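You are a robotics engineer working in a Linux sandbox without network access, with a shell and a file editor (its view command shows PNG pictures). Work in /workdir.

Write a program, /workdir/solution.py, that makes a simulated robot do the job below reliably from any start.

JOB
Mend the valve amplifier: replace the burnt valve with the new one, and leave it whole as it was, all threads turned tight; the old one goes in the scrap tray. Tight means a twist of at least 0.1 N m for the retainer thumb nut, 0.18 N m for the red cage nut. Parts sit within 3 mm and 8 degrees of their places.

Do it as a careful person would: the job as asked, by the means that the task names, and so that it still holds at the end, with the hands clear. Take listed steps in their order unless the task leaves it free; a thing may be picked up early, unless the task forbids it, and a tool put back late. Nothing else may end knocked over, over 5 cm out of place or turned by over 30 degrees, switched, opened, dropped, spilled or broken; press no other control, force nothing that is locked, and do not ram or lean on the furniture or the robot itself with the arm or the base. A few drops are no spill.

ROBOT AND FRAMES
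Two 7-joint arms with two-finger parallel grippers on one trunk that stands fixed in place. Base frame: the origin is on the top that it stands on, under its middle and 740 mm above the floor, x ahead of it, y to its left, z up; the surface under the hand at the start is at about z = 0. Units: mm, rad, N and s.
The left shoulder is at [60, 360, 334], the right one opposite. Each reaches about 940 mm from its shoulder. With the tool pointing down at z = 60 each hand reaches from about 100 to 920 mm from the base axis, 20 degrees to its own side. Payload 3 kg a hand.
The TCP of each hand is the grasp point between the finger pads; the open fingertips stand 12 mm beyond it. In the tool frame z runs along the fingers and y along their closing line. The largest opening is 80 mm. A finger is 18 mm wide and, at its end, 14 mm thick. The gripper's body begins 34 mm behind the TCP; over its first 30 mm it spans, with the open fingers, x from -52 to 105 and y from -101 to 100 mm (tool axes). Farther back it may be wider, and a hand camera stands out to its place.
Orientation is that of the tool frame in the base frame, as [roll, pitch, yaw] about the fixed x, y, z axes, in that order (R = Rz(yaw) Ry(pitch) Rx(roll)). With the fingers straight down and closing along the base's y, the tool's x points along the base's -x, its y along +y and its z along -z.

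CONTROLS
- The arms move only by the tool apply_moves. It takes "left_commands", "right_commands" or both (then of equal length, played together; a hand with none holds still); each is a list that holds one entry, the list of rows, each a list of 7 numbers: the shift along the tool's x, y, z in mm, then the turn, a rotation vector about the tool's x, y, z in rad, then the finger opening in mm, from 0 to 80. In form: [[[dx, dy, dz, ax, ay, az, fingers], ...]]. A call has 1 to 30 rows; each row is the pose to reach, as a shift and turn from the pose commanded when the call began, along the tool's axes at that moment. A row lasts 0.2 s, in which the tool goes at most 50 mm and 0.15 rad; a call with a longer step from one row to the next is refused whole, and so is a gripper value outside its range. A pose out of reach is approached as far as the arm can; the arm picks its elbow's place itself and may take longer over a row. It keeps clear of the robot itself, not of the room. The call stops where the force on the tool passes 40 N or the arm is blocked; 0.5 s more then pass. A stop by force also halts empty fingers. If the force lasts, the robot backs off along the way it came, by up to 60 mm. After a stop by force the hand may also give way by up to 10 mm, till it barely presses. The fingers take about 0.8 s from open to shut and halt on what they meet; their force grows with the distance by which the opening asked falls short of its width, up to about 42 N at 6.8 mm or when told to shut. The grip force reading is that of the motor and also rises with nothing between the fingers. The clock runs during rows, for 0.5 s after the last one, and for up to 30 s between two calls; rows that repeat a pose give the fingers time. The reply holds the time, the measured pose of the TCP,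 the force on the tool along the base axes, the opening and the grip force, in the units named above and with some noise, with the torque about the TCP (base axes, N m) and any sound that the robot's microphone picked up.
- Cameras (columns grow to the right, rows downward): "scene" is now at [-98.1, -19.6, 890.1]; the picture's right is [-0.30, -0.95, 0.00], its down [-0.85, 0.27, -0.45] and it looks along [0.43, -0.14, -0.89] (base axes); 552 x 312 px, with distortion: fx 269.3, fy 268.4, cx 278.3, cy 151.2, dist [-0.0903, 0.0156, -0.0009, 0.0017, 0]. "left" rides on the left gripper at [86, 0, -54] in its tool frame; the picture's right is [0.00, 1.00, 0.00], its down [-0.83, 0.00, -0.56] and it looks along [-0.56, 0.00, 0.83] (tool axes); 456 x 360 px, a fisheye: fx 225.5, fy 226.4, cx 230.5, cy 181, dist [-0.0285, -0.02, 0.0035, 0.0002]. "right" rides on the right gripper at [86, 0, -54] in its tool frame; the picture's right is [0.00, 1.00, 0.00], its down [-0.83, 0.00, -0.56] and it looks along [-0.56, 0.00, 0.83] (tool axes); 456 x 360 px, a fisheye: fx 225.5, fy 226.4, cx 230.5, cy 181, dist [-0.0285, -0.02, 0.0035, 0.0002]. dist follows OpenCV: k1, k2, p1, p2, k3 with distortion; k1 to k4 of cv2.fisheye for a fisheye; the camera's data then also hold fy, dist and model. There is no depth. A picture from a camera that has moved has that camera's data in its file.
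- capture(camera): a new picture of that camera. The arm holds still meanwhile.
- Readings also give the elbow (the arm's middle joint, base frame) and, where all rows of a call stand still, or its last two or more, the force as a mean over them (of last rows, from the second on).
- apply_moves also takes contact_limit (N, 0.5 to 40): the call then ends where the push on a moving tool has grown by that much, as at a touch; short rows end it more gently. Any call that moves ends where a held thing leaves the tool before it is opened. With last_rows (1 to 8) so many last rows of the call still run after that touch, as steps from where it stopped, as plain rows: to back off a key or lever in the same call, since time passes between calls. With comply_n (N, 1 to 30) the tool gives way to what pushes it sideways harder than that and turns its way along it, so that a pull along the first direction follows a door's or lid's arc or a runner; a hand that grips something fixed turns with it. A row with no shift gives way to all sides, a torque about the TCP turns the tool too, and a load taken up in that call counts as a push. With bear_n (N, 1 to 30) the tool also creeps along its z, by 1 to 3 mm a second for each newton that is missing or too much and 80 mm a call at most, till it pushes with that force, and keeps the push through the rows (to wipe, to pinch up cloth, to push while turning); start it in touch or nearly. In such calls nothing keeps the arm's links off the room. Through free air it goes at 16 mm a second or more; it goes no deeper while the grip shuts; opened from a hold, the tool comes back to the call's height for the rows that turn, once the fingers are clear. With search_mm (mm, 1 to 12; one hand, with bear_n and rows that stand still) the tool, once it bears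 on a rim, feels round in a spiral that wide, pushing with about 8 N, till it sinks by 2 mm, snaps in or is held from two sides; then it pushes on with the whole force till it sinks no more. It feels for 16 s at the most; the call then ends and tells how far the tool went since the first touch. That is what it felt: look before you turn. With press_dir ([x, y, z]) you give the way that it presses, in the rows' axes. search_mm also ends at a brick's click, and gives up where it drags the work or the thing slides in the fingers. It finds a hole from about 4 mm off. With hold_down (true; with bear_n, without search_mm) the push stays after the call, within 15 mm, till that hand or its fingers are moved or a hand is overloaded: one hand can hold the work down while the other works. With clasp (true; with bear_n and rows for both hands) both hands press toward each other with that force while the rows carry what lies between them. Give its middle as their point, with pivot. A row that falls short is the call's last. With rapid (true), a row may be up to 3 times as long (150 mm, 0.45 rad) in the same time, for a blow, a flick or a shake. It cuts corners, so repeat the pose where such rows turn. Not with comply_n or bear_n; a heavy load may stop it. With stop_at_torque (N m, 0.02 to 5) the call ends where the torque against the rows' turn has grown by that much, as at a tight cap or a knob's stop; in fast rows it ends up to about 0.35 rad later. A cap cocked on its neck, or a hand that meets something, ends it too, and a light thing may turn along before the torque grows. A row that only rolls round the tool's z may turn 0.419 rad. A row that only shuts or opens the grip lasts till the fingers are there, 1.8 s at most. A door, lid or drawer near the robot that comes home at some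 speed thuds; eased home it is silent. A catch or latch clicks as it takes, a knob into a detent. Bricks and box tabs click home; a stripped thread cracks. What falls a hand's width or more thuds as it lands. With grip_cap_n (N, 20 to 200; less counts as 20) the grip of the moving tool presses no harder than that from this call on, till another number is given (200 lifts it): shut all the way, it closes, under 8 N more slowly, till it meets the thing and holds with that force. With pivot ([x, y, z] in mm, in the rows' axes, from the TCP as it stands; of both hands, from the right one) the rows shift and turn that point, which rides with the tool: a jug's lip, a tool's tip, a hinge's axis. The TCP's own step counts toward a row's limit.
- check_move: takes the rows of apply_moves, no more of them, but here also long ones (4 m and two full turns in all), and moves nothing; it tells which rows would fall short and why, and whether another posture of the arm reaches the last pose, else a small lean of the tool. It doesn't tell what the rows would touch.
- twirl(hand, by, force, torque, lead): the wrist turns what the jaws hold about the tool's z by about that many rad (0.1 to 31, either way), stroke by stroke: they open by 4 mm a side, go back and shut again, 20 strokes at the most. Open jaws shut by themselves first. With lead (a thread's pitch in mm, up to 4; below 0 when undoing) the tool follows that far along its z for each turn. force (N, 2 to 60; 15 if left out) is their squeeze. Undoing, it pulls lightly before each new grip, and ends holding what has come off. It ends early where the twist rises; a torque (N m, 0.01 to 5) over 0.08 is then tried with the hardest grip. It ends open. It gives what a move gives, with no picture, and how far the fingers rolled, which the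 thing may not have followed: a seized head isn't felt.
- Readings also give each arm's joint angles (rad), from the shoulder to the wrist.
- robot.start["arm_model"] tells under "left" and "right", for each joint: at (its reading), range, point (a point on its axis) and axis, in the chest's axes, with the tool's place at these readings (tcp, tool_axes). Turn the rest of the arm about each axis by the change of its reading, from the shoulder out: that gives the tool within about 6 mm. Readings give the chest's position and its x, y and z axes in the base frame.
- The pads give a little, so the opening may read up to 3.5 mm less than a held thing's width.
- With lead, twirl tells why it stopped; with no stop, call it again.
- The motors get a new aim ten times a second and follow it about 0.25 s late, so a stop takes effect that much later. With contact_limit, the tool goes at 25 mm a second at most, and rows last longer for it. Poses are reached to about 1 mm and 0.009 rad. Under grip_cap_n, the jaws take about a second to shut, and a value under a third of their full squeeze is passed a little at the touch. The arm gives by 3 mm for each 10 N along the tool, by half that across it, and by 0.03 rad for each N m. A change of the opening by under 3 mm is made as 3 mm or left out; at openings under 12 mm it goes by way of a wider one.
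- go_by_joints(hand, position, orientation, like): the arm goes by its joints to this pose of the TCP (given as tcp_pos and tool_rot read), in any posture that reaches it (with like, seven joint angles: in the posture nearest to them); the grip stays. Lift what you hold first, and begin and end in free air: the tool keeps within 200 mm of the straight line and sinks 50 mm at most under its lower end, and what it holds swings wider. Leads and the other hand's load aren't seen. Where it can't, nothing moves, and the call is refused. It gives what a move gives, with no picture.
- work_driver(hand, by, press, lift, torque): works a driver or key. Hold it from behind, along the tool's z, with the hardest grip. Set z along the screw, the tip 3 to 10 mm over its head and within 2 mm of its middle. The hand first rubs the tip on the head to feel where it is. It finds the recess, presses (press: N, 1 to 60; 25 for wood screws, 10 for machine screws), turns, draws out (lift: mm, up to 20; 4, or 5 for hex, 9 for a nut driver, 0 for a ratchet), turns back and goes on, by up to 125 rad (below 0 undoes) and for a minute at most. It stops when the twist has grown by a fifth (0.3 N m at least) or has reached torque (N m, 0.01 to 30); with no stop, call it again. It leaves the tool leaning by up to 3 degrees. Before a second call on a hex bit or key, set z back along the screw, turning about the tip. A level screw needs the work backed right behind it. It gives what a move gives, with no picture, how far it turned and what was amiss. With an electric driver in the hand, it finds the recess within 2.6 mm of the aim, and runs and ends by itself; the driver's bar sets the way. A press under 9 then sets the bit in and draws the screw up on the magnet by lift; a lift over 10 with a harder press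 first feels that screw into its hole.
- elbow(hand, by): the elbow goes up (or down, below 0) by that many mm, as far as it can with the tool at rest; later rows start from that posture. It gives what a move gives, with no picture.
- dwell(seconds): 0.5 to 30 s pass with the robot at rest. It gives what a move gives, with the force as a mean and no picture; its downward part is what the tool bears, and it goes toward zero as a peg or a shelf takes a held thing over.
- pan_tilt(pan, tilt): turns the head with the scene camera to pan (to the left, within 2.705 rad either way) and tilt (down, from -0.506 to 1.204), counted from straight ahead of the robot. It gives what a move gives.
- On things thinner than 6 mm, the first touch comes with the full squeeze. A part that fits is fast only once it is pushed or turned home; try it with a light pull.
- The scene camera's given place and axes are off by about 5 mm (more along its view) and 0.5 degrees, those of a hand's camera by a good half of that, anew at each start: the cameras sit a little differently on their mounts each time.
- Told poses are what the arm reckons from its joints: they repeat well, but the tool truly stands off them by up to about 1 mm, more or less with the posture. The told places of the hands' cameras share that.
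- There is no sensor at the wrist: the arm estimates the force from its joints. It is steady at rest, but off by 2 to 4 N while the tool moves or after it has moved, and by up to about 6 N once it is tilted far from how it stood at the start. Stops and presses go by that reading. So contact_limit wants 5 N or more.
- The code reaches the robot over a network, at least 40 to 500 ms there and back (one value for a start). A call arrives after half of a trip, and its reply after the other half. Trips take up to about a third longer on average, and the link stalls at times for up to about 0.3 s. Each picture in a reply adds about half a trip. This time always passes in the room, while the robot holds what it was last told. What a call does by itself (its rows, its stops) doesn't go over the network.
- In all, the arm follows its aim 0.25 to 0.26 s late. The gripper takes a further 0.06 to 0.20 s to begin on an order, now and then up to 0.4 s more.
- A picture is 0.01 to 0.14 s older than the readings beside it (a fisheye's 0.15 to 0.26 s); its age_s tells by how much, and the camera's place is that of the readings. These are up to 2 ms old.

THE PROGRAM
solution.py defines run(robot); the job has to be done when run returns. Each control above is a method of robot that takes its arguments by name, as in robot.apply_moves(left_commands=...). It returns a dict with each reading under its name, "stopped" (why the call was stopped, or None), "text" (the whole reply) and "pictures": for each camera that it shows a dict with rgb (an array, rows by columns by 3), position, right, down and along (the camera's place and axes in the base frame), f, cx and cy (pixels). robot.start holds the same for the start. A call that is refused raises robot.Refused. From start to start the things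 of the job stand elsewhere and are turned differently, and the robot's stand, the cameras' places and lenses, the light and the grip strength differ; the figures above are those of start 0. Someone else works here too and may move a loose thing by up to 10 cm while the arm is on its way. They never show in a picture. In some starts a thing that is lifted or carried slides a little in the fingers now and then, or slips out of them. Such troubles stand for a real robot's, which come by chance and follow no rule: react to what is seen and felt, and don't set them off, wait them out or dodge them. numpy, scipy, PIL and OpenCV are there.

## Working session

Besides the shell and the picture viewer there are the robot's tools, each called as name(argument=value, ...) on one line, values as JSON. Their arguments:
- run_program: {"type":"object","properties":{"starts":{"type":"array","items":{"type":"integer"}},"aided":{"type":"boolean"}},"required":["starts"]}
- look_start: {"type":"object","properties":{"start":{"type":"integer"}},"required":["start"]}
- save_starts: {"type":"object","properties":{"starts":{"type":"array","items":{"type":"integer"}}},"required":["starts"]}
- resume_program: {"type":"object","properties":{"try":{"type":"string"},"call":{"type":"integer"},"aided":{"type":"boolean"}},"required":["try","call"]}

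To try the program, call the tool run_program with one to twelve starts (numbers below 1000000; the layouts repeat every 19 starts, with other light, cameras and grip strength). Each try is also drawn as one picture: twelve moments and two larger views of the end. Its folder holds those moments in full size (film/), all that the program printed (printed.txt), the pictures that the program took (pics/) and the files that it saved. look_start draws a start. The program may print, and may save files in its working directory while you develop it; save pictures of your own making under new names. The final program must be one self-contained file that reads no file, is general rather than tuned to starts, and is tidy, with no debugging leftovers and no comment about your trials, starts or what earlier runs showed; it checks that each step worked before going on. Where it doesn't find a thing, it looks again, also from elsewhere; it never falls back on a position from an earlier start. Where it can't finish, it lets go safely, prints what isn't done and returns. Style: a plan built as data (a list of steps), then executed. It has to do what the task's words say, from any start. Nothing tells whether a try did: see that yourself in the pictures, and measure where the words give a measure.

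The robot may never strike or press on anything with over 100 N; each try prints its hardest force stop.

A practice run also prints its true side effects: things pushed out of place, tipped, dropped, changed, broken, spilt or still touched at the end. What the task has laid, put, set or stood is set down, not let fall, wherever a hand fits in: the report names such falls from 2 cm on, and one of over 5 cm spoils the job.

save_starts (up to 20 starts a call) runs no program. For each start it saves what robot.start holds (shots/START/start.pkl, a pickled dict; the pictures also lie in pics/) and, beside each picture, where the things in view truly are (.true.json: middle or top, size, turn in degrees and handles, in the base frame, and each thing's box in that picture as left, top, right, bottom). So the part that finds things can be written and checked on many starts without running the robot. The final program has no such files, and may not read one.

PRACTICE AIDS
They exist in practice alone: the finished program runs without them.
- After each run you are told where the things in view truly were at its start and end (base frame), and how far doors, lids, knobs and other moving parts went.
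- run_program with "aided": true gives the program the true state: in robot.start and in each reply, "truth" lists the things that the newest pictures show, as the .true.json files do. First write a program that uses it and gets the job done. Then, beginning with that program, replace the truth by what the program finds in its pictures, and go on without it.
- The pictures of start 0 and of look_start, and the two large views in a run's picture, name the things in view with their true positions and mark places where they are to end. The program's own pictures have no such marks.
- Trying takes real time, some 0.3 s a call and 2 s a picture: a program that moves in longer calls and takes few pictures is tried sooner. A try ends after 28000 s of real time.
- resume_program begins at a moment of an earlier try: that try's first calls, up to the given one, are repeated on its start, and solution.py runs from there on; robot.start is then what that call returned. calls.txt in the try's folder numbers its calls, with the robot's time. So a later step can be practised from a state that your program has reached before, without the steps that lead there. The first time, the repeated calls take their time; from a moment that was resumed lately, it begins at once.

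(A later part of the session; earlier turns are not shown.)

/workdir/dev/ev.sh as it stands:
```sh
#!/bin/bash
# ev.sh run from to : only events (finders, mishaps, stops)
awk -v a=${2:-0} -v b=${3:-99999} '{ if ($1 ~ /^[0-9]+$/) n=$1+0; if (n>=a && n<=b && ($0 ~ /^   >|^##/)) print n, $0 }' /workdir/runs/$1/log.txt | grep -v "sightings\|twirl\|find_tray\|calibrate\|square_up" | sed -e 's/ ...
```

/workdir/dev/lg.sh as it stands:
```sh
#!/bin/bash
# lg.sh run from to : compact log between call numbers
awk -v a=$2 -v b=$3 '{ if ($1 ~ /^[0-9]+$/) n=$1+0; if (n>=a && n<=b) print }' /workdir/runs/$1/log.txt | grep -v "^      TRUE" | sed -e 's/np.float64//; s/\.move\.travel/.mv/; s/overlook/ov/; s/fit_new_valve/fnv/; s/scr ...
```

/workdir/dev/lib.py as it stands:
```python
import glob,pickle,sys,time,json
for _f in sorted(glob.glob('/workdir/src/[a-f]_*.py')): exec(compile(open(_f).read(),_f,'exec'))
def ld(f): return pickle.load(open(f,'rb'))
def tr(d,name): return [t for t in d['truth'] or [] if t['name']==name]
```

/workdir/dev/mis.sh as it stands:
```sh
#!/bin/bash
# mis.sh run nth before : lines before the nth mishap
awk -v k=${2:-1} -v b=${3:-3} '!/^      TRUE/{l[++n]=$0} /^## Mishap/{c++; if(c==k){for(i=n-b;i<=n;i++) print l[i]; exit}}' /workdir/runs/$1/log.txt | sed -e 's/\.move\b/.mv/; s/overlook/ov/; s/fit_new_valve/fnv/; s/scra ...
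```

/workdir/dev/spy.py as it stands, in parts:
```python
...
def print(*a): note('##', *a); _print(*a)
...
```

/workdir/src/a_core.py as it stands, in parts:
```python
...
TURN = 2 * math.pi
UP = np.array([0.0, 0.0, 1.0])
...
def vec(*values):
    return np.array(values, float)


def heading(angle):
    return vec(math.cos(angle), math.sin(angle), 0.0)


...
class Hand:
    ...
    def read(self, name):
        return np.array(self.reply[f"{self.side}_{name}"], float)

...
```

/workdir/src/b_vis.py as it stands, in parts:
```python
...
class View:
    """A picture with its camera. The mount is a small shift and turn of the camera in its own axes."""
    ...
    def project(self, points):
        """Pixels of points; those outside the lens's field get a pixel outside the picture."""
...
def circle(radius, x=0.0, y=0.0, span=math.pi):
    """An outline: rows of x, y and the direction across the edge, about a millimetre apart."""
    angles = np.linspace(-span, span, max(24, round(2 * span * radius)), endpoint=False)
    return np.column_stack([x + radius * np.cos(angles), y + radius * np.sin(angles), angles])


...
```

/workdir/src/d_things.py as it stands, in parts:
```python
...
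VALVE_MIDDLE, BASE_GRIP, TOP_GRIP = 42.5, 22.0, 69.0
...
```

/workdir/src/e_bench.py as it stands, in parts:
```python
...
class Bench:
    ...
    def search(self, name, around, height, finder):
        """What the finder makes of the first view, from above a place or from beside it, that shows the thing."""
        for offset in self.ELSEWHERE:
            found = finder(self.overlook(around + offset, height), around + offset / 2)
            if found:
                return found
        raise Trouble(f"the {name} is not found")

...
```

```bash
cd /workdir; cat > dev/vy.py <<'EOF'
import glob,re,ast,sys
for run in sorted(sum([glob.glob('runs/'+a+'_*') for a in sys.argv[1:]],[])):
    L=open(run+'/log.txt').read().splitlines(); out=[]; snapped=False; last=None; ys=[]
    for i,l in enumerate(L):
        if l.startswith('      TRUE'):
            T=ast.literal_eval(l[11:]); v=[t for t in T if t[0]=='new valve']
            if v and snapped and (not ys or ys[-1]!=v[0][2]): ys.append(v[0][2])
            if v: last=v[0]
        if '> find_mark' in l and 'None' not in l: out.append('mark %s(true %d)'%(l.split()[-1],(last[2]-90+180)%360-180))
        if 'fit_new_valve L' in l or 'fit_new_valve.lower_onto L' in l: out.append('y'+re.search(r'yaw (-?\d+)',l)[1])
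        if 'HEARD snap' in l and 'fit_new' in l: snapped=True
    if snapped: print(run[5:],' '.join(out),'->',ys)
EOF
python3 dev/vy.py 018 020 022; dev/mis.sh 022_start27 1 3; dev/mis.sh 022_start32 1 3;  dev/mis.sh 022_start26 1 4 260; dev/mis.sh 022_start26 2 7
```

```text
018_start20 mark 16(true 16) mark 85(true 89) y-47 -> [-85]
018_start22 mark 14(true 15) mark 89(true 91) y-51 -> [-87]
018_start24 mark 10(true 14) mark 86(true 94) y-50 y-50 -> [-72, -73]
018_start26 mark 42(true 41) y-42 -> [-91]
018_start27 mark 26(true 23) mark 89(true 88) y-53 y-54 -> [-89]
018_start34 mark 26(true 31) mark 86(true 94) y-49 y-49 -> [-73, -74]
020_start21 mark 34(true 30) mark 83(true 86) y-47 y-47 -> [-83, -84]
020_start23 mark 24(true 22) mark 85(true 88) y-46 -> [-86]
020_start25 mark -64(true -75) mark 78(true 79) y-40 -> [-90]
020_start27 mark -19(true -23) mark 88(true 85) y-51 -> [-93]
020_start30 mark 27(true 23) mark 83(true 86) y-45 y-45 -> [-87]
020_start32 mark 13(true 15) mark 82(true 92) y-44 y-45 -> [-80, -81, -82, -83]
022_start23 mark 29(true 23) mark 91(true 84) y-53 -> [-97]
022_start26 mark 50(true 68) y-51 y-51 -> [-73]
022_start27 mark 36(true 23) mark 86(true 78) y-49 y-49 -> [-106, -107]
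022_start28 mark 19(true 22) mark 81(true 92) y-43 -> [-76]
022_start31 mark 29(true 30) mark 88(true 92) y-50 -> [-85, -86, -85, -86]
022_start32 mark 10(true 8) mark 83(true 88) y-46 y-46 -> [-86]
022_start34 mark 26(true 30) mark 85(true 95) y-48 -> [-80, -81]
420 t767 put_back.take.close_on.feel L [577.0 444.0 13.0] yaw -91 F [1.5 0.0 -0.5] Tz 0.21 w 47.5 0.1 CL8  
421 t768 put_back.take.close_on.grip.fingers L [577.1 444.6 14.4] yaw -91 F [-0.4 -0.5 0.3] Tz 0.1 w 43.6 0.4 cap200 STOP row 1 the force on the tool passed its limit at 40 N 
      TEXT left joints allow a turn about the tool's z of: [2.618 -4.538] | stops so far: 1 the hardest at 40 N | stopped in row 1 the force on the tool passed its limit at 40 N 
## Mishap: stopped in row 1 the force on the tool passed its limit at 40 N 
250 t523 lift_off.park.feel L [524.6 556.0 12.8] yaw 89 F [0.6 0.7 4.4] Tz -0.15 w 35.3 38.8 CL8  
251 t524 lift_off.park.release.fingers L [523.7 556.0 12.7] yaw 90 F [-0.7 0.3 0.4] Tz -0.06 w 48.3 0.0  STOP row 1 the force on the tool passed its limit at 40 N 
      TEXT left joints allow a turn about the tool's z of: [5.585 -1.745] | stops so far: 1 the hardest at 40 N | stopped in row 1 the force on the tool passed its limit at 40 N 
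## Mishap: stopped in row 1 the force on the tool passed its limit at 40 N 
300 fnv.pick_up.lv.seek.views_round.ov.move_to_first.way_to.reaches CHECK left hand would fall short: row 8 9 10 (row 8: the arm is stretched; short by 6.0 mm and 0.07 rad; no clear posture reaches the last pose from here; it does w
301 fnv.pick_up.lv.seek.views_round.ov.move_to_first.way_to.reaches CHECK left hand would fall short: row 8 9 10 (row 8: the arm is stretched; short by 6.0 mm and 0.07 rad; no clear posture reaches the last pose from here; it does w
303 t579 fnv.pick_up.lv.seek.views_round.ov.move_to_first L [221.0 -211.4 335.3] yaw 117 tilt 15 F [-1.0 -0.1 -0.4] Tz -0.03 w 44.1 0.1   
      TEXT left hand out of reach approached as far as the arm can: row 4 (row 4: the arm would meet the other arm; short by 14.0 mm and 0.0 rad) | left joints allow a turn about the tool's z of: [0.0 -2.793]
## Mishap: the left arm falls short.
455 t838 do_up.start_thread.take.close_on.settle L [399.5 331.9 33.1] yaw -89 F [0.0 -0.1 1.2] Tz -0.04 w 28.2 0.0   
456 t840 do_up.start_thread.take.close_on.settle L [398.4 330.6 33.8] yaw -89 F [-0.8 -0.5 0.1] Tz -0.12 w 28.2 0.2   
457 t841 do_up.start_thread.take.close_on.settle L [398.4 331.3 33.9] yaw -89 F [1.1 -0.6 0.3] Tz -0.04 w 28.2 0.0   
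458 t843 do_up.start_thread.take.close_on.feel L [398.9 331.3 18.4] yaw -89 F [-1.1 -0.3 0.8] Tz 0.05 w 28.2 0.1 CL8  
459 t844 do_up.start_thread.take.close_on.grip.fingers L [398.9 331.4 18.4] yaw -89 F [-1.1 -0.2 0.8] Tz 0.06 w 15.9 39.2 cap200  
460 t846 do_up.start_thread.take.lift L [398.4 331.4 43.2] yaw -89 F [0.7 0.1 0.3] Tz -0.14 w 15.9 39.3   
462 t849 do_up.start_thread.lower_onto.mv L [368.0 226.7 66.2] yaw -64 F [0.4 -0.8 0.7] Tz -0.01 w 0.0 27.8  STOP row 7 the held thing left the tool
## Mishap: the left hand lost what it held.
```

```bash
cd /workdir; cat > dev/t32.py <<'EOF'
exec(open('dev/lib.py').read())
from PIL import Image
tiles=[]
for run in sys.argv[1:]:
    L=open('runs/'+run+'/log.txt').read().splitlines()
    n=[int(l.split()[0]) for l in L if 'mark_seen_by_left PIC' in l][-1]
    d=ld(f'runs/{run}/c{n:04d}.pkl'); V=View(d['pic'],d['mount']); t=tr(d,'new valve')[0]
    foot=d['tcp']-UP*TOP_GRIP; rel=d['axes'].T@(vec(*t['centre'])-d['tcp'])
    print(run,'rel',np.round(rel,1),'tilt',t['tilt'],'yaw',t['yaw'])
    im=cv2.resize(d['pic']['rgb'].astype(np.uint8),None,fx=3,fy=3,interpolation=cv2.INTER_CUBIC)
    for z in (13,34):
        for p in V.project(foot+UP*z+15.75*np.array([heading(a) for a in np.linspace(0,TURN,40)])): cv2.circle(im,(int(p[0]*3+1),int(p[1]*3+1)),1,(0,255,0),-1)
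    c=(V.project(foot+UP*35)*3).astype(int); tiles.append(im[c[1]-150:c[1]+130,c[0]-150:c[0]+150])
Image.fromarray(np.vstack([np.hstack(tiles[:4]),np.hstack(tiles[4:])])).save('dev/o.png')
EOF
python3 dev/t32.py 022_start26 022_start27 022_start28 018_start24 018_start34 022_start34 022_start23 020_start25
```

```text
022_start26 rel [ 0.5  0.1 26.9] tilt 1 yaw 158.0
022_start27 rel [ 0.  -1.  29.1] tilt 2 yaw 168.0
022_start28 rel [-0.2 -0.1 27.3] tilt 1 yaw -178.0
018_start24 rel [-1.5  0.6 28.2] tilt 1 yaw -176.0
018_start34 rel [-0.2 -0.1 30. ] tilt 0 yaw -176.0
022_start34 rel [-0.1 -0.3 27.5] tilt 1 yaw -175.0
022_start23 rel [-0.2 -0.8 26.9] tilt 1 yaw 174.0
020_start25 rel [-0.4 -0.5 28.2] tilt 0 yaw 169.0
```

View /workdir/dev/o.png

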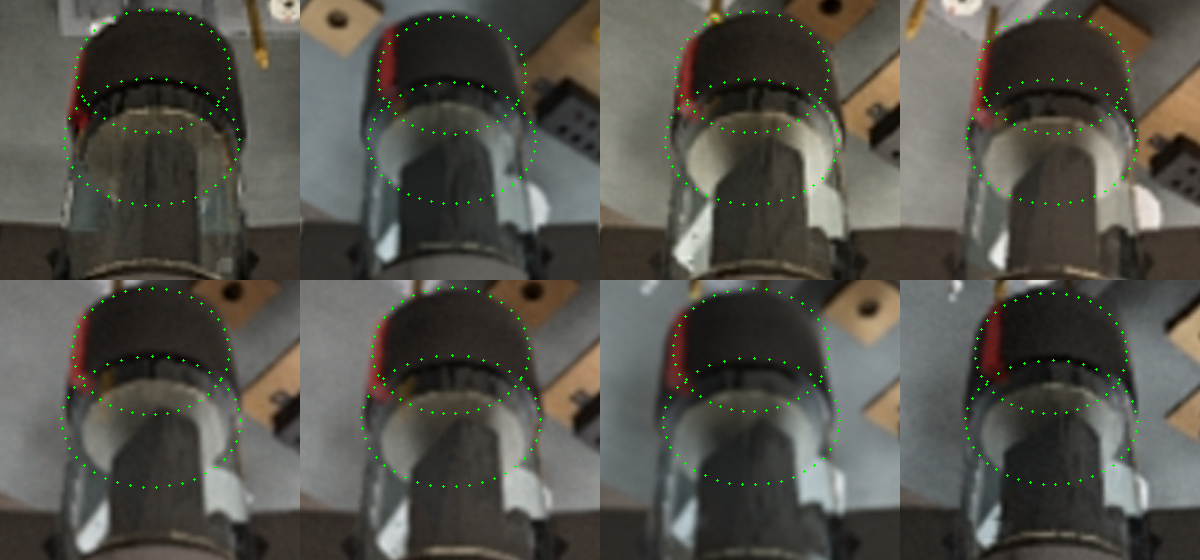

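```bash
cd /workdir; dev/lg.sh 022_start26 463 577 160 | grep -v "CHK\|CHECK\|TEXT\|PIC\|settle\|ov.move_to" | cut -c1-150 | head -48
```

```text
463 t850 free_hands.fingers L [367.9 226.8 66.1] yaw -64 F [0.3 -0.7 0.6] Tz -0.02 w 12.0 0.1   
464 t852 free_hands.back_off L [367.6 226.5 96.0] yaw -64 F [-0.3 -0.4 0.0] Tz -0.09 w 12.0 0.2   
   > find_loose ('outer thumb nut' 18 (-0.11) [356.9 208.3 9.1] 92 'aspect' 1 'ground' 0.0)
   > find_loose ('outer thumb nut' 150 (0.86) [389.6 319.5 9.3] 0 'aspect' 2 'ground' 0.0)
   > find_loose ('outer thumb nut' 18 (0.9) [389.0 317.8 13.5] 3 'aspect' 0 'ground' 0.0)
   > sightings ('outer thumb nut' [[389.5 317.0 13.5]])
498 t913 do_up.start_thread.take.move L [389.5 316.3 33.5] yaw -64 F [0.0 -1.2 1.1] Tz -0.14 w 27.9 0.0   
   > sightings ('outer thumb nut' [[386.6 321.4 13.5]])
503 t920 do_up.start_thread.take.close_on.feel L [389.5 317.5 18.2] yaw -64 F [-0.3 -0.7 0.4] Tz 0.05 w 27.9 0.0 CL8  
504 t921 do_up.start_thread.take.close_on.grip.fingers L [389.5 317.4 18.3] yaw -64 F [-0.4 -0.8 0.5] Tz 0.05 w 15.9 39.4 cap200  
505 t923 do_up.start_thread.take.lift L [389.3 317.6 43.2] yaw -64 F [0.4 -0.7 -0.3] Tz -0.21 w 15.9 39.3   
507 t928 do_up.start_thread.lower_onto.move L [255.4 -134.1 188.1] yaw 25 F [0.6 -0.7 -0.3] Tz -0.11 w 15.6 38.8   
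511 t934 do_up.start_thread.lower_onto.feel L [255.3 -134.6 178.5] yaw 25 F [0.0 0.0 0.6] Tz -0.13 w 15.6 38.8 CL8  
513 t938 do_up.start_thread.lower_onto.feel L [255.3 -134.5 165.7] yaw 25 F [-0.1 0.3 1.8] Tz -0.06 w 15.6 39.6 CL8 STOP row 8 touch
514 t942 do_up.start_thread.lower_onto L [255.4 -133.7 154.0] yaw 25 F [-0.3 1.0 1.1] Tz -0.06 w 15.6 38.4 {'bear_n': 6 'search_mm': 4} STOP row 3 it 
515 t943 do_up.start_thread.release.fingers L [256.2 -133.9 154.2] yaw 25 F [0.5 -1.2 0.8] Tz -0.19 w 27.3 0.0   
516 t944 do_up.start_thread.release.back_off L [255.2 -133.1 179.0] yaw 25 F [0.2 -0.1 0.4] Tz -0.15 w 27.6 0.1   
   > sightings ('outer thumb nut' [[247.9 -113.5 153.8]])
521 t955 do_up.grip_on_thread.move L [248.2 -113.3 175.8] yaw 26 F [-0.3 0.0 0.5] Tz -0.17 w 27.6 0.0   
523 t959 do_up.grip_on_thread.close_on.feel L [247.7 -113.7 160.5] yaw 26 F [-1.0 1.2 5.5] Tz -0.08 w 27.3 0.1 CL8  
524 t961 do_up.grip_on_thread.close_on.grip.fingers L [248.4 -114.9 162.5] yaw 26 F [-0.6 -1.0 9.7] Tz -0.02 w 12.6 18.0 cap20  
525 t963 do_up.turn_nut.wind_back L [248.7 -115.6 165.3] yaw 26 tilt 1 F [-0.4 -0.8 0.0] Tz 0.03 w 27.9 0.0   
526 t965 do_up.turn_nut.grip.fingers L [248.7 -115.6 165.2] yaw 26 tilt 1 F [-0.4 -0.8 0.0] Tz 0.02 w 0.0 0.1 cap20  
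## Mishap: the outer thumb nut is not between the fingers.
527 t966 free_hands.fingers L [248.7 -115.6 165.1] yaw 26 tilt 1 F [-0.4 -0.9 0.0] Tz 0.03 w 12.0 0.0   
528 t968 free_hands.back_off L [248.0 -113.3 188.3] yaw 26 F [0.2 -0.8 -0.6] Tz -0.16 w 12.0 0.1   
   > sightings ('outer thumb nut' [])
   > sightings ('outer thumb nut' [])
   > sightings ('outer thumb nut' [])
   > sightings ('outer thumb nut' [])
   > sightings ('outer thumb nut' [[251.8 -115.9 153.8]])
548 t992 do_up.grip_on_thread.move L [252.1 -115.8 176.0] yaw 26 F [-0.7 0.1 0.9] Tz 0.05 w 27.9 0.0   
550 t996 do_up.grip_on_thread.close_on.feel L [251.9 -115.9 160.4] yaw 25 F [-1.9 1.0 4.7] Tz -0.17 w 27.9 0.1 CL8  
551 t999 do_up.grip_on_thread.close_on.grip.fingers L [252.1 -117.7 164.8] yaw 25 F [-0.4 0.3 2.4] Tz -0.09 w 0.0 0.0 cap20 STOP row 1 the held thing 
552 t1000 do_up.grip_on_thread.close_on.grip.fingers L [252.1 -117.6 164.8] yaw 25 F [-0.3 0.1 1.6] Tz -0.09 w 0.0 0.0 cap20  
## Mishap: the outer thumb nut is not between the fingers.
553 t1001 free_hands.fingers L [252.1 -117.6 164.7] yaw 25 F [-0.4 0.2 0.8] Tz -0.06 w 12.0 0.0   
554 t1002 free_hands.back_off L [251.8 -117.6 194.9] yaw 25 F [-0.7 -2.2 -1.1] Tz -0.11 w 12.0 0.1   
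   > sightings ('outer thumb nut' [])
   > sightings ('outer thumb nut' [])
   > sightings ('outer thumb nut' [])
   > sightings ('outer thumb nut' [[255.6 -118.3 153.8]])
570 t1029 do_up.grip_on_thread.move L [255.3 -118.5 176.3] yaw 26 F [0.4 -0.2 0.2] Tz 0.02 w 28.2 0.1   
572 t1032 do_up.grip_on_thread.close_on.feel L [255.3 -118.5 160.3] yaw 26 F [-0.7 0.1 5.8] Tz -0.1 w 27.9 0.0 CL8  
573 t1034 do_up.grip_on_thread.close_on.grip.fingers L [255.6 -119.0 161.4] yaw 26 F [-1.2 0.9 7.7] Tz -0.1 w 13.5 19.3 cap20  
574 t1036 do_up.turn_nut.wind_back L [256.1 -119.0 161.1] yaw 26 F [-0.6 -0.6 0.3] Tz 0.01 w 27.9 0.0   
## Mishap: the open fingers catch on something.
575 t1038 free_hands.fingers L [256.1 -119.0 161.1] yaw 26 F [-0.6 -0.5 0.3] Tz 0.03 w 39.9 0.0   
```

```bash
cd /workdir; for k in 1 2 3 4; do dev/mis.sh 022_start28 $k 1 | head -1 | cut -c1-110; done; dev/ev.sh 022_start28 | grep -v valve| head -20; echo == 23; dev/ev.sh 022_start23 | grep -v burnt | head -24; echo == 37; grep "reach_test\|test.way_to" runs/022_start37/log.txt | sed -e 's/.*CHECK left hand would fall short: //' | cut -c1-150 | head -8; dev/ev.sh 022_start37 | tail -12 | head -5
```

```text
      TEXT left joints allow a turn about the tool's z of: [2.793 -4.538] | stopped in row 17 the held thing l
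425 t736 put_back.take.lift L [585.4 396.0 35.8] yaw -91 F [0.6 -0.9 0.2] Tz -0.02 w 0.0 26.5  STOP row 5 the 
546 t986 do_up.start_thread.lower_onto.mv L [508.7 393.0 82.2] yaw -90 F [-1.6 0.1 1.1] Tz 0.01 w 0.0 30.8  ST
569 t1012 do_up.start_thread.lower_onto.mv L [500.4 373.3 72.3] yaw -88 F [0.2 -1.5 0.0] Tz -0.05 w 0.0 30.8  
234 ## Mishap: the left hand lost what it held.
245 find_loose ('inner thumb nut' 18 (0.99) [509.9 393.7 13.5] 2 'ground' 0.0)
291 telltale 0.12
310 telltale 0.14
314 approach (23 -1 30 0 19.5 0)
331 telltale 0.14
335 approach (23 -1 30 8 14.0 0)
352 telltale 0.14
355 approach (55 -1 0 0 0.0 0)
384 find_mark 19
399 find_mark 81
425 ## Mishap: the left hand lost what it held.
436 find_loose ('retainer' 18 (0.69) [584.9 395.6 3.0] 90 'ground' 0.0)
546 ## Mishap: the left hand lost what it held.
557 find_loose ('inner thumb nut' 18 (1.0) [511.0 393.9 13.5] 1 'ground' 0.0)
569 ## Mishap: the left hand lost what it held.
580 find_loose ('inner thumb nut' 18 (0.95) [512.6 393.2 13.5] 1 'ground' 0.0)
763 ## The amplifier is mended.
== 23
289 telltale 0.13
299 find_loose ('new valve' 150 (0.28) [253.9 -420.9 15.0] 90 'ground' 0.0)
408 find_loose ('new valve' 18 (0.19) [257.8 -405.6 15.0] 92 'ground' 0.0)
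408 telltale 0.01
408 find_loose ('new valve' 150 (0.28) [209.8 -121.2 15.0] 3 'ground' 0.0)
427 find_loose ('new valve' 18 (0.32) [212.9 -111.9 15.0] 5 'ground' 0.0)
427 telltale 0.12
442 find_loose ('new valve' 150 (0.34) [252.4 -10.3 15.0] 88 'ground' 0.0)
451 find_loose ('new valve' 18 (0.32) [250.6 -9.4 15.0] 89 'ground' 0.0)
451 telltale 0.14
451 find_loose ('new valve' 150 (0.34) [252.0 11.3 15.0] 270 'ground' 0.0)
460 find_loose ('new valve' 18 (0.34) [251.7 12.8 15.0] 268 'ground' 0.0)
460 telltale 0.13
460 ## Mishap: there is no room for the fingers at the new valve.
471 find_loose ('new valve' 18 (0.35) [251.6 11.7 15.0] 268 'ground' 0.0)
471 telltale 0.12
480 find_loose ('new valve' 150 (0.44) [213.9 -110.6 22.5] 3 'ground' 7.5)
503 find_loose ('new valve' 18 (0.4) [211.4 -112.7 15.0] 3 'ground' 0.0)
503 telltale 0.14
507 approach (55 -1 -15 0 (1.0) 0)
535 find_mark 29
550 find_mark 91
662 ## Mishap: the inner thumb nut is no longer where it stood.
679 find_loose ('inner thumb nut' 18 (-0.15) [490.7 338.5 9.1] 14 'aspect' 1 'ground' 0.0)
== 37
row 6, 7, 8, 9, 10 (row 6: the arm would meet the other arm; short by 12.0 mm and 0.279 rad; no clear posture reaches the last pose 
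row 6, 7, 8, 9, 10 (row 6: the arm would meet the other arm; short by 13.0 mm and 0.279 rad; no clear posture reaches the last pose 
row 6, 7, 8, 9, 10 (row 6: the arm would meet the other arm; short by 12.0 mm and 0.262 rad; no clear posture reaches the last pose 
row 6, 7, 8, 9, 10 (row 6: the arm would meet the other arm; short by 5.0 mm and 0.105 rad; no clear posture reaches the last pose f
row 6, 7, 8, 9, 10 (row 6: the arm would meet the other arm; short by 5.0 mm and 0.087 rad; no clear posture reaches the last pose f
row 6, 7, 8, 9, 10 (row 6: the arm would meet the other arm; short by 5.0 mm and 0.105 rad; no clear posture reaches the last pose f
row 5, 6, 7, 8, 9, 10 (row 5: the arm would meet the other arm; short by 5.0 mm and 0.105 rad; no clear posture reaches the last pos
row 5, 6, 7, 8, 9, 10 (row 5: the arm would meet the other arm; short by 5.0 mm and 0.122 rad; no clear posture reaches the last pos
372 telltale 0.14
387 ## Mishap: there is no room for the fingers at the new valve.
419 find_loose ('new valve' 18 (0.43) [187.4 -248.4 15.0] 70 'ground' 0.0)
419 telltale 0.14
434 ## Mishap: there is no room for the fingers at the new valve.
```

```bash
cd /workdir; ls; wc -l src/*; cat dev/mk.sh dev/ed.py; cat src/a_core.py
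```

```text
__pycache__
dev
pics
runs
shots
solution.py
src
start0
  297 src/a_core.py
  181 src/b_vis.py
   61 src/c_room.py
  415 src/d_things.py
  275 src/e_bench.py
  535 src/f_job.py
 1764 total
#!/bin/bash
cd /workdir; cat src/[a-f]_*.py "$@" > solution.py; python3 -m py_compile solution.py && wc -l solution.py; python3 -m pyflakes solution.py 2>/dev/null | head
A,B,C,D,Eb,F=['/workdir/src/'+x for x in ('a_core.py','b_vis.py','c_room.py','d_things.py','e_bench.py','f_job.py')]
def sub(f,a,b,n=1):
    s=open(f).read(); assert s.count(a)>=1,(f,a); assert n==0 or s.count(a)==n,(f,a,s.count(a)); open(f,'w').write(s.replace(a,b))
def cut(f,a,b,new):
    s=open(f).read(); i=s.index(a); j=s.index(b,i+1); open(f,'w').write(s[:i]+new+s[j:])
"""Replace the burnt valve of the amplifier with the new one and put everything else back.

The left hand does the work, guided by its own camera. The right hand holds the new valve
while the left one changes its grip. Lengths are in mm, angles in rad, in the base frame.
"""
import functools
import itertools
import math
from dataclasses import dataclass

import cv2
import numpy as np
from scipy.optimize import least_squares, minimize
from scipy.spatial.transform import Rotation

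rad = math.radians
TURN = 2 * math.pi
UP = np.array([0.0, 0.0, 1.0])
TOOL_DOWN = np.diag([-1.0, 1.0, -1.0])
SHOULDERS = {"left": np.array([60.0, 360.0, 334.0]), "right": np.array([60.0, -360.0, 334.0])}
CAMERA = np.array([86.0, 0.0, -54.0])       # a hand's camera in its tool frame
TIP = 12.0                                  # the fingertips stand this far beyond the TCP
HARDEST = 200                               # the grip cap that leaves the full squeeze


class Trouble(Exception):
    """A step did not work out."""


class Slipped(Trouble):
    """What a hand held has left its fingers."""


# ---------------------------------------------------------------- geometry

def vec(*values):
    return np.array(values, float)


def heading(angle):
    return vec(math.cos(angle), math.sin(angle), 0.0)


def angle_of(direction):
    return math.atan2(direction[1], direction[0])


def wrap(angle, near=0.0):
    return near + (angle - near + math.pi) % TURN - math.pi


def turn(rotation_vector):
    return Rotation.from_rotvec(rotation_vector).as_matrix()


def rotvec(matrix):
    return Rotation.from_matrix(matrix).as_rotvec()


def roll_pitch_yaw(axes):
    yaw = angle_of(axes[:, 0])
    rest = turn(-UP * yaw) @ axes
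    return [math.atan2(-rest[1, 2], rest[1, 1]), math.atan2(-rest[2, 0], rest[0, 0]), yaw]


def level(point, z):
    return vec(point[0], point[1], z)


def apart(points, point):
    """Distance as seen from above."""
    return np.linalg.norm(points[..., :2] - point[:2], axis=-1)


def off_line(points, start, end):
    """Distance, as seen from above, from the stretch between two points."""
    way, offsets = (end - start)[:2], points[..., :2] - start[:2]
    share = np.clip(offsets @ way / (way @ way + 1e-9), 0, 1)
    return np.linalg.norm(offsets - share[..., None] * way, axis=-1)


def pointing_down(yaw, tilt=0.0):
    """Tool axes. At yaw 0 the fingers close along y, the camera toward the robot; tilt lifts the camera."""
    return turn(UP * yaw) @ TOOL_DOWN @ turn(vec(0, tilt, 0))


def swing_and_yaw(axes):
    """Split tool axes into a yaw about the vertical and the swing away from it that follows."""
    across = np.cross(-UP, axes[:, 2])
    size = np.linalg.norm(across)
    swing = across * math.atan2(size, -axes[2, 2]) / (size + 1e-12)
    return swing, angle_of(-turn(swing).T @ axes[:, 0])


def leg(start, start_axes, end, end_axes, step):
    """Poses along a straight line, close enough together to be rows."""
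    spin = rotvec(start_axes.T @ end_axes)
    count = max(1, math.ceil(np.linalg.norm(end - start) / step), math.ceil(np.linalg.norm(spin) / 0.145))
    return [(start + share * (end - start), start_axes @ turn(share * spin))
            for share in np.arange(1, count + 1) / count]


# ---------------------------------------------------------------- hands

class Hand:
    """One arm. It keeps the commanded pose (the aim), as all rows count from there."""

    WRIST = (rad(-186), rad(94))        # the left tool's yaw, counted from the arm's bearing
    CAUGHT = 0.75                       # no roll needs this much torque
    FOLDED = 335.0                      # nearer to its shoulder the hand may meet the robot's body

    def __init__(self, robot, side):
        self.robot, self.side = robot, side
        self.sign = 1 if side == "left" else -1
        self.reply = robot.start
        self.opening = 80.0
        self.carried_width = None
        self.resync()

    def read(self, name):
        return np.array(self.reply[f"{self.side}_{name}"], float)

    @property
    def pos(self):
        return self.read("tcp_pos")

    @property
    def axes(self):
        return Rotation.from_euler("xyz", self.read("tool_rot")).as_matrix()

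    @property
    def yaw(self):
        """The commanded yaw, unwrapped as the wrist stands."""
        near = self.bearing(self.aim) + self.sign * self.read("joint angles")[6]
        return wrap(swing_and_yaw(self.aim_axes)[1], near)

    def resync(self):
        self.aim, self.aim_axes = self.pos, self.axes

    def bearing(self, point):
        return angle_of(point - SHOULDERS[self.side])

    def yaw_range(self, point):
        return sorted(self.bearing(point) + self.sign * end for end in self.WRIST)

    def can_turn_to(self, yaw, point):
        low, high = self.yaw_range(point)
        return low <= wrap(yaw, (low + high) / 2) <= high

    def play(self, rows, **options):
        """Run rows. Returns whether a touch that was asked for ended them."""
        rows = [[float(value) for value in row] for row in rows]
        self.reply = self.robot.apply_moves(**{self.side + "_commands": [rows]}, **options)
        stopped = self.reply["stopped"]
        self.opening = rows[-1][6]
        self.aim = self.aim + self.aim_axes @ rows[-1][:3]
        self.aim_axes = self.aim_axes @ turn(rows[-1][3:6])
        miss = max(np.linalg.norm(self.pos - self.aim), 100 * np.linalg.norm(rotvec(self.axes.T @ self.aim_axes)))
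        if stopped or "bear_n" in options or miss > 6:
            self.resync()
        if self.carried_width and ("held thing" in (stopped or "") or not self.holds(self.carried_width)):
            self.carried_width = None
            raise Slipped(f"the {self.side} hand lost what it held")
        if stopped and not options.keys() & {"contact_limit", "bear_n"}:
            raise Trouble(stopped)
        if not stopped and miss > (6 if "out of reach" in self.reply["text"] else 25) and "bear_n" not in options:
            raise Trouble(f"the {self.side} arm falls short")
        return bool(stopped)

    def row_to(self, position, axes):
        return [*(self.aim_axes.T @ (position - self.aim)), *rotvec(self.aim_axes.T @ axes), self.opening]

    def follow(self, poses, **options):
        """Pass through (position, axes) poses, one to a row."""
        while poses:
            rows = [self.row_to(*pose) for pose in poses[:30]]
            rows = list(itertools.takewhile(lambda row: np.linalg.norm(row[3:6]) < 2.6, rows))
            poses = poses[len(rows):]
            if self.play(rows, **options):
                return True
        return False

    def go(self, position, axes=None, step=30.0, **options):
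        axes = self.aim_axes if axes is None else axes
        return self.follow(leg(self.aim, self.aim_axes, position, axes, step), **options)

    def feel(self, position, step=2.5, limit=8):
        """Creep toward a place. Returns whether the hand met something on the way."""
        return self.go(position, step=step, contact_limit=limit)

    def back_off(self, distance, step=25.0):
        self.go(self.aim - distance * self.aim_axes[:, 2], step=step)

    def route(self, position, axes, floor=lambda *pose: 0.0, bow=0.0):
        """Poses that lead up, across and down. On the way the hand turns as the wrist allows,
        stays above the floor, a function of its pose, and swerves sideways by that share of the distance."""
        way = level(position - self.aim, 0)
        swing, yaw = swing_and_yaw(self.aim_axes)[0], self.yaw
        end_swing, end_yaw = swing_and_yaw(axes)
        end_yaw = wrap(end_yaw, np.mean(self.yaw_range(position)))
        angle, length = abs(end_yaw - yaw) + np.linalg.norm(end_swing - swing), np.linalg.norm(way)
        shares = np.linspace(0, 1, 1 + max(1, math.ceil(length * (1 + abs(bow)) / 36), math.ceil(angle / 0.145)))
        shoulder = level(SHOULDERS[self.side], 0)
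        points = self.aim + np.outer(shares, way) + np.outer(bow * np.sin(math.pi * shares), np.cross(UP, way))
        radii = apart(points, shoulder)
        least = np.interp(shares, (0, 0.2, 0.8, 1), np.minimum((radii[0], np.inf, np.inf, radii[-1]), self.FOLDED))
        points = shoulder + (points - shoulder) * np.maximum(least / radii, 1)[:, None]
        track = [(point, turn(swing + share * (end_swing - swing)) @ pointing_down(yaw + share * (end_yaw - yaw)))
                 for point, share in zip(points, shares)]
        heights = np.maximum([floor(*pose) for pose in track], min(self.aim[2], position[2]))
        heights[[0, -1]] = np.maximum(heights[[0, -1]], (self.aim[2], position[2]))
        heights = (heights - 0.8 * length * np.abs(shares - shares[:, None])).max(axis=1)
        tops = [(level(point, height), turned) for (point, turned), height in zip(track, heights)]
        across = [pose for start, end in zip(tops[:1] + tops, tops + tops[-1:]) for pose in leg(*start, *end, 48)]
        near = level(position, min(heights[-1], position[2] + 36))
        return (leg(self.aim, self.aim_axes, *tops[0], 30) + across
                + leg(*tops[-1], near, axes, 30) + leg(near, axes, position, axes, 12))

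    def reaches(self, poses):
        rows = np.array([self.row_to(*pose) for pose in poses[::-3][::-1][-30:]])
        for before, spin in zip(rows[:, 3:6], rows[1:, 3:6]):
            if np.linalg.norm(spin - before) > math.pi:     # past a half turn, the turn goes on the same way round
                spin *= 1 - TURN / np.linalg.norm(spin)
        return "fall short" not in self.robot.check_move(**{self.side + "_commands": [rows.tolist()]})["text"]

    def travel(self, position, axes, height=0.0):
        self.follow(self.route(position, axes, lambda *pose: height))

    def swing_to(self, position, axes, joints):
        """Go to a pose in the posture nearest to the given joint angles, or else straight there."""
        try:
            self.reply = self.robot.go_by_joints(hand=self.side, position=position.tolist(),
                                                 orientation=roll_pitch_yaw(axes), like=joints)
        except self.robot.Refused:
            self.go(position, axes)
        self.resync()
        if np.linalg.norm(self.pos - position) > 10:
            raise Trouble(f"the {self.side} arm did not reach its posture")

    def settle(self, position, axes):
        """Take up a pose in free air exactly. The arm ignores tiny steps, so it comes from behind."""
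        behind = position - 4 * axes[:, 2]
        for _ in range(3):
            self.follow(leg(self.aim, self.aim_axes, behind, axes, 25) + [(behind, axes)] + [(position, axes)] * 2)
            miss = self.pos - position
            if np.linalg.norm(miss) < 0.5:
                return
            self.aim = self.aim + 0.8 * miss
        if np.linalg.norm(miss) > 3:
            raise Trouble(f"the {self.side} hand cannot take up its pose")

    def holds(self, width):
        return abs(self.read("grip_width") - width) < 4.5

    def fingers(self, opening, **options):
        self.carried_width = None
        try:
            self.play([[0, 0, 0, 0, 0, 0, opening]], **options)
        except Trouble:     # a jolt as the fingers let go halts them
            if opening < self.read("grip_width"):
                raise
            self.play([[0, 0, 0, 0, 0, 0, opening]], **options)

    def grip(self, width, squeeze):
        """Shut the fingers. Returns whether they hold something that wide."""
        self.fingers(0, grip_cap_n=squeeze)
        self.carried_width = width if self.holds(width) else None
        return self.carried_width is not None

    def roll_rows(self, yaw, opening, shift=(0, 0, 0)):
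        angle = yaw - self.yaw
        return [[*shift, 0, 0, -part, opening]
                for part in np.linspace(0, angle, 1 + max(1, math.ceil(abs(angle) / 0.41)))[1:]]

    def roll_to(self, yaw):
        self.play(self.roll_rows(yaw, self.opening), stop_at_torque=self.CAUGHT)

    def wind_back(self, yaw, opening, height):
        """Open, take up the height, yield a little to a sideways push and roll to a yaw."""
        push = level(self.read("force"), 0)
        shift = self.aim_axes.T @ (UP * (height - self.aim[2]) + 0.07 * push * (np.linalg.norm(push) > 5))
        self.carried_width = None
        self.play([[0, 0, 0, 0, 0, 0, opening], [*shift, 0, 0, 0, opening]]
                  + self.roll_rows(yaw, opening, shift), stop_at_torque=self.CAUGHT)
        if np.linalg.norm(self.pos - self.aim) > 2.5:
            raise Trouble("the open fingers catch on something")

    def twirl(self, angle, torque, pitch):
        """Turn a nut in with a light grip, and on with the hardest one once it meets its seat.
        Returns whether the twist rose to the torque, and whether the seat was felt at all."""
        self.reply = self.robot.twirl(hand=self.side, by=angle, force=20, torque=torque, lead=pitch)
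        self.opening, self.carried_width = float(self.read("grip_width")), None
        self.resync()
        return "torque asked for" in (self.reply["stopped"] or ""), self.reply["strokes"] > 1

    def picture(self):
        return self.robot.capture(camera=self.side)["pictures"][self.side]
```

```bash
cd /workdir; cat src/b_vis.py
```

```text
# ---------------------------------------------------------------- pictures

class View:
    """A picture with its camera. The mount is a small shift and turn of the camera in its own axes."""

    def __init__(self, picture, mount=np.zeros(6)):
        self.picture = picture
        self.rgb = picture["rgb"].astype(np.float32)
        told = np.array([picture["right"], picture["down"], picture["along"]], float).T
        told = Rotation.from_matrix(told).as_matrix()
        self.eye = np.array(picture["position"], float) + told @ mount[:3]
        self.axes = told @ turn(mount[3:])
        self.focal = vec(picture["f"], picture["fy"])
        self.centre = vec(picture["cx"], picture["cy"])

    def project(self, points):
        """Pixels of points; those outside the lens's field get a pixel outside the picture."""
        seen = (np.asarray(points, float) - self.eye) @ self.axes
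        k = self.picture["dist"]
        off_axis = np.hypot(seen[..., 0], seen[..., 1]) + 1e-9
        angle = np.arctan2(off_axis, seen[..., 2])
        if self.picture["model"] == "fisheye":
            bent = angle * np.polyval([k[3], k[2], k[1], k[0], 1], angle ** 2)
        else:
            bent = np.tan(angle) * np.polyval([k[4], k[1], k[0], 1], np.tan(angle) ** 2)
        pixels = seen[..., :2] * (bent / off_axis)[..., None] * self.focal + self.centre
        return np.where((angle < 1.0)[..., None], pixels, -100.0)

    def sees(self, points):
        """Whether points lie within the picture; of a hand's camera, in the part clear of the fingers."""
        height, width = self.rgb.shape[:2]
        pixels = self.project(points)
        bottom = 0.65 * height if self.picture["model"] == "fisheye" else height
        return ((pixels > 2) & (pixels < vec(width, bottom) - 2)).all(-1)

    def sample(self, points):
        """Colours at a grid of points, black where they are out of sight."""
        pixels = self.project(points).astype(np.float32)
        return np.clip(cv2.remap(self.rgb, pixels[..., 0], pixels[..., 1], cv2.INTER_CUBIC), 0, 255)


class Chart:
    """A view laid flat on the level plane through a point: rows run along y, columns along x."""

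    def __init__(self, view, middle, reach, cell):
        self.middle, self.cell, self.half = np.array(middle, float), cell, round(reach / cell)
        steps = np.arange(-self.half, self.half + 1) * cell
        self.points = self.middle + np.stack([*np.meshgrid(steps, steps), np.zeros((steps.size,) * 2)], -1)
        self.rgb = view.sample(self.points)
        self.seen = view.sees(self.points)

    def blur(self, layer, sigma):
        """A mean over the surroundings that leaves out what is out of sight."""
        weight = self.seen.astype(np.float32)
        return blur(layer * weight, sigma / self.cell) / np.maximum(blur(weight, sigma / self.cell), 0.05)

    def point(self, column, row):
        return self.middle + vec(column - self.half, row - self.half, 0) * self.cell

    def lookup(self, layer, points):
        cells = ((points - self.middle)[..., :2] / self.cell + self.half).astype(np.float32)
        cells = cells.reshape(1, -1, 2) if cells.ndim < 3 else cells
        values = cv2.remap(layer, cells[..., 0], cells[..., 1], cv2.INTER_LINEAR, borderMode=cv2.BORDER_REPLICATE)
        return values.reshape(points.shape[:-1])


def redness(rgb):
    red, green, blue = np.moveaxis(rgb, -1, 0)
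    return (red - green - 1.5 * np.abs(green - blue)) / (red + 25)


def yellowness(rgb):
    red, green, blue = np.moveaxis(rgb, -1, 0)
    return (np.minimum(red, 1.35 * green) - blue) / (red + 25)


def blur(image, sigma):
    return cv2.GaussianBlur(image, (0, 0), sigma)


def edge_field(rgb, sigma):
    """Edges as doubled-angle vectors, whose length levels off at 1 for a clear edge."""
    smooth = blur(np.log(rgb + 30), sigma)
    gx, gy = (cv2.Sobel(smooth, cv2.CV_32F, *order) * sigma / 8 for order in ((1, 0), (0, 1)))
    strength = (gx * gx + gy * gy).sum(-1)
    field = np.stack([(gx * gx - gy * gy).sum(-1), (2 * gx * gy).sum(-1)], -1)
    return field / (np.sqrt(strength + 1e-9) * (np.sqrt(strength) + 0.08))[..., None]


def circle(radius, x=0.0, y=0.0, span=math.pi):
    """An outline: rows of x, y and the direction across the edge, about a millimetre apart."""
    angles = np.linspace(-span, span, max(24, round(2 * span * radius)), endpoint=False)
    return np.column_stack([x + radius * np.cos(angles), y + radius * np.sin(angles), angles])


def lengthwise(start, end, *offsets):
    return np.array([(x, sign * y, math.pi / 2) for x in np.arange(start, end + 0.1)
                     for y in offsets for sign in (-1, 1)])


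def crosswise(reach, *places):
    return np.array([(x, y, 0.0) for x in places for y in np.arange(-reach, reach + 0.1)])


def slots(places, direction=0.0):
    """Narrow slots across an outline, at both sides of its middle. A quarter turn stands for their absence."""
    return np.array([(sign * x + edge, y, direction) for x in places for sign in (-1, 1)
                     for edge in (-1.5, 1.5) for y in np.linspace(-14, 14, 6)])


def placed(outline, x, y, yaw):
    """The outline's points in the plane and the doubled-angle vectors of its edges."""
    points = np.column_stack([outline[:, :2], np.zeros(len(outline))]) @ turn(UP * yaw).T + vec(x, y, 0)
    across = 2 * (outline[:, 2] + yaw)
    return points, np.column_stack([np.cos(across), np.sin(across)])


def extent(outline):
    return np.linalg.norm(outline[:, :2], axis=1).max()


def match_outline(views, outline, around, reach, yaws, cell, likely=lambda charts: 0 * charts[0].rgb[..., 0]):
    """How well a level outline lies on the edges that the views agree on, at best, with its place and yaw.
    The function `likely` gives a bonus for each place."""
    size = extent(outline)
    charts = [Chart(view, around, reach + size + 4 * cell, cell) for view in views]
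    chart, bonus = charts[0], likely(charts).astype(np.float32)
    field = np.mean([edge_field(chart.rgb, 1.5) for chart in charts], axis=0)
    half = math.ceil(size / cell) + 1
    best = (-np.inf, None)
    for yaw in yaws:
        points, edges = placed(outline, 0, 0, yaw)
        xs, ys = (np.round(points[:, :2] / cell).astype(int) + half).T
        stamp = np.zeros((2 * half + 1, 2 * half + 1, 2), np.float32)
        np.add.at(stamp, (ys, xs), edges / len(edges))
        scores = cv2.matchTemplate(field, stamp, cv2.TM_CCORR) + bonus[half:-half, half:-half]
        _, score, _, (column, row) = cv2.minMaxLoc(scores)
        if score > best[0]:
            best = score, vec(*chart.point(column + half, row + half)[:2], yaw * size)
    layers = cv2.split(field)

    def misfit(pose):
        points, edges = placed(outline, pose[0], pose[1], pose[2] / size)
        return -np.mean(sum(chart.lookup(layer, points) * edge for layer, edge in zip(layers, edges.T)))

    fit = minimize(misfit, best[1], method="Nelder-Mead",
                   options={"initial_simplex": best[1] + cell * np.eye(4, 3), "xatol": 0.03})
    return chart.lookup(bonus, best[1][None])[0] - fit.fun, level(fit.x, around[2]), fit.x[2] / size


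def peaks(chart, response, spacing, count):
    """The points of a chart's highest peaks, the highest first."""
    size = 2 * round(spacing / chart.cell) + 1
    tops = response == cv2.dilate(response, np.ones((size, size), np.uint8))
    return chart.points[tops][np.argsort(-response[tops])[:count]]


def blobs(chart, mask):
    """The points of each connected patch of a mask, the largest first."""
    count, labels = cv2.connectedComponents(mask.astype(np.uint8))
    sizes = np.bincount(labels.ravel())
    return [chart.points[labels == label] for label in sorted(range(1, count), key=lambda n: -sizes[n])[:12]]


def fit_disc(view, guess, radius, colour):
    """The middle of a round top, from its far rim, where its colour gives way to the background."""
    middle, radii = np.array(guess, float), np.linspace(radius - 3.5, radius + 3.5, 36)
    for _ in range(4):
        angles = angle_of(middle - view.eye) + np.linspace(-1.6, 1.6, 48)
        spokes = np.column_stack([np.cos(angles), np.sin(angles), 0 * angles])
        tint = view.sample(middle + spokes[:, None] * radii[None, :, None]) @ colour
        inside, outside = tint[:, :6].mean(1, keepdims=True), tint[:, -6:].mean(1, keepdims=True)
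        share = np.clip((tint - outside) / np.maximum(inside - outside, 5), 0, 1).mean(1)
        rim = (middle + spokes * (radii[0] + 7 * share)[:, None])[:, :2]
        fit = least_squares(lambda xy: np.linalg.norm(rim - xy, axis=1) - radius, middle[:2],
                            loss="cauchy", f_scale=0.25)
        middle = level(fit.x, middle[2])
    sound = (np.abs(fit.fun) < 0.7) & (inside - outside > 12).ravel()
    return middle, sound.mean()
```

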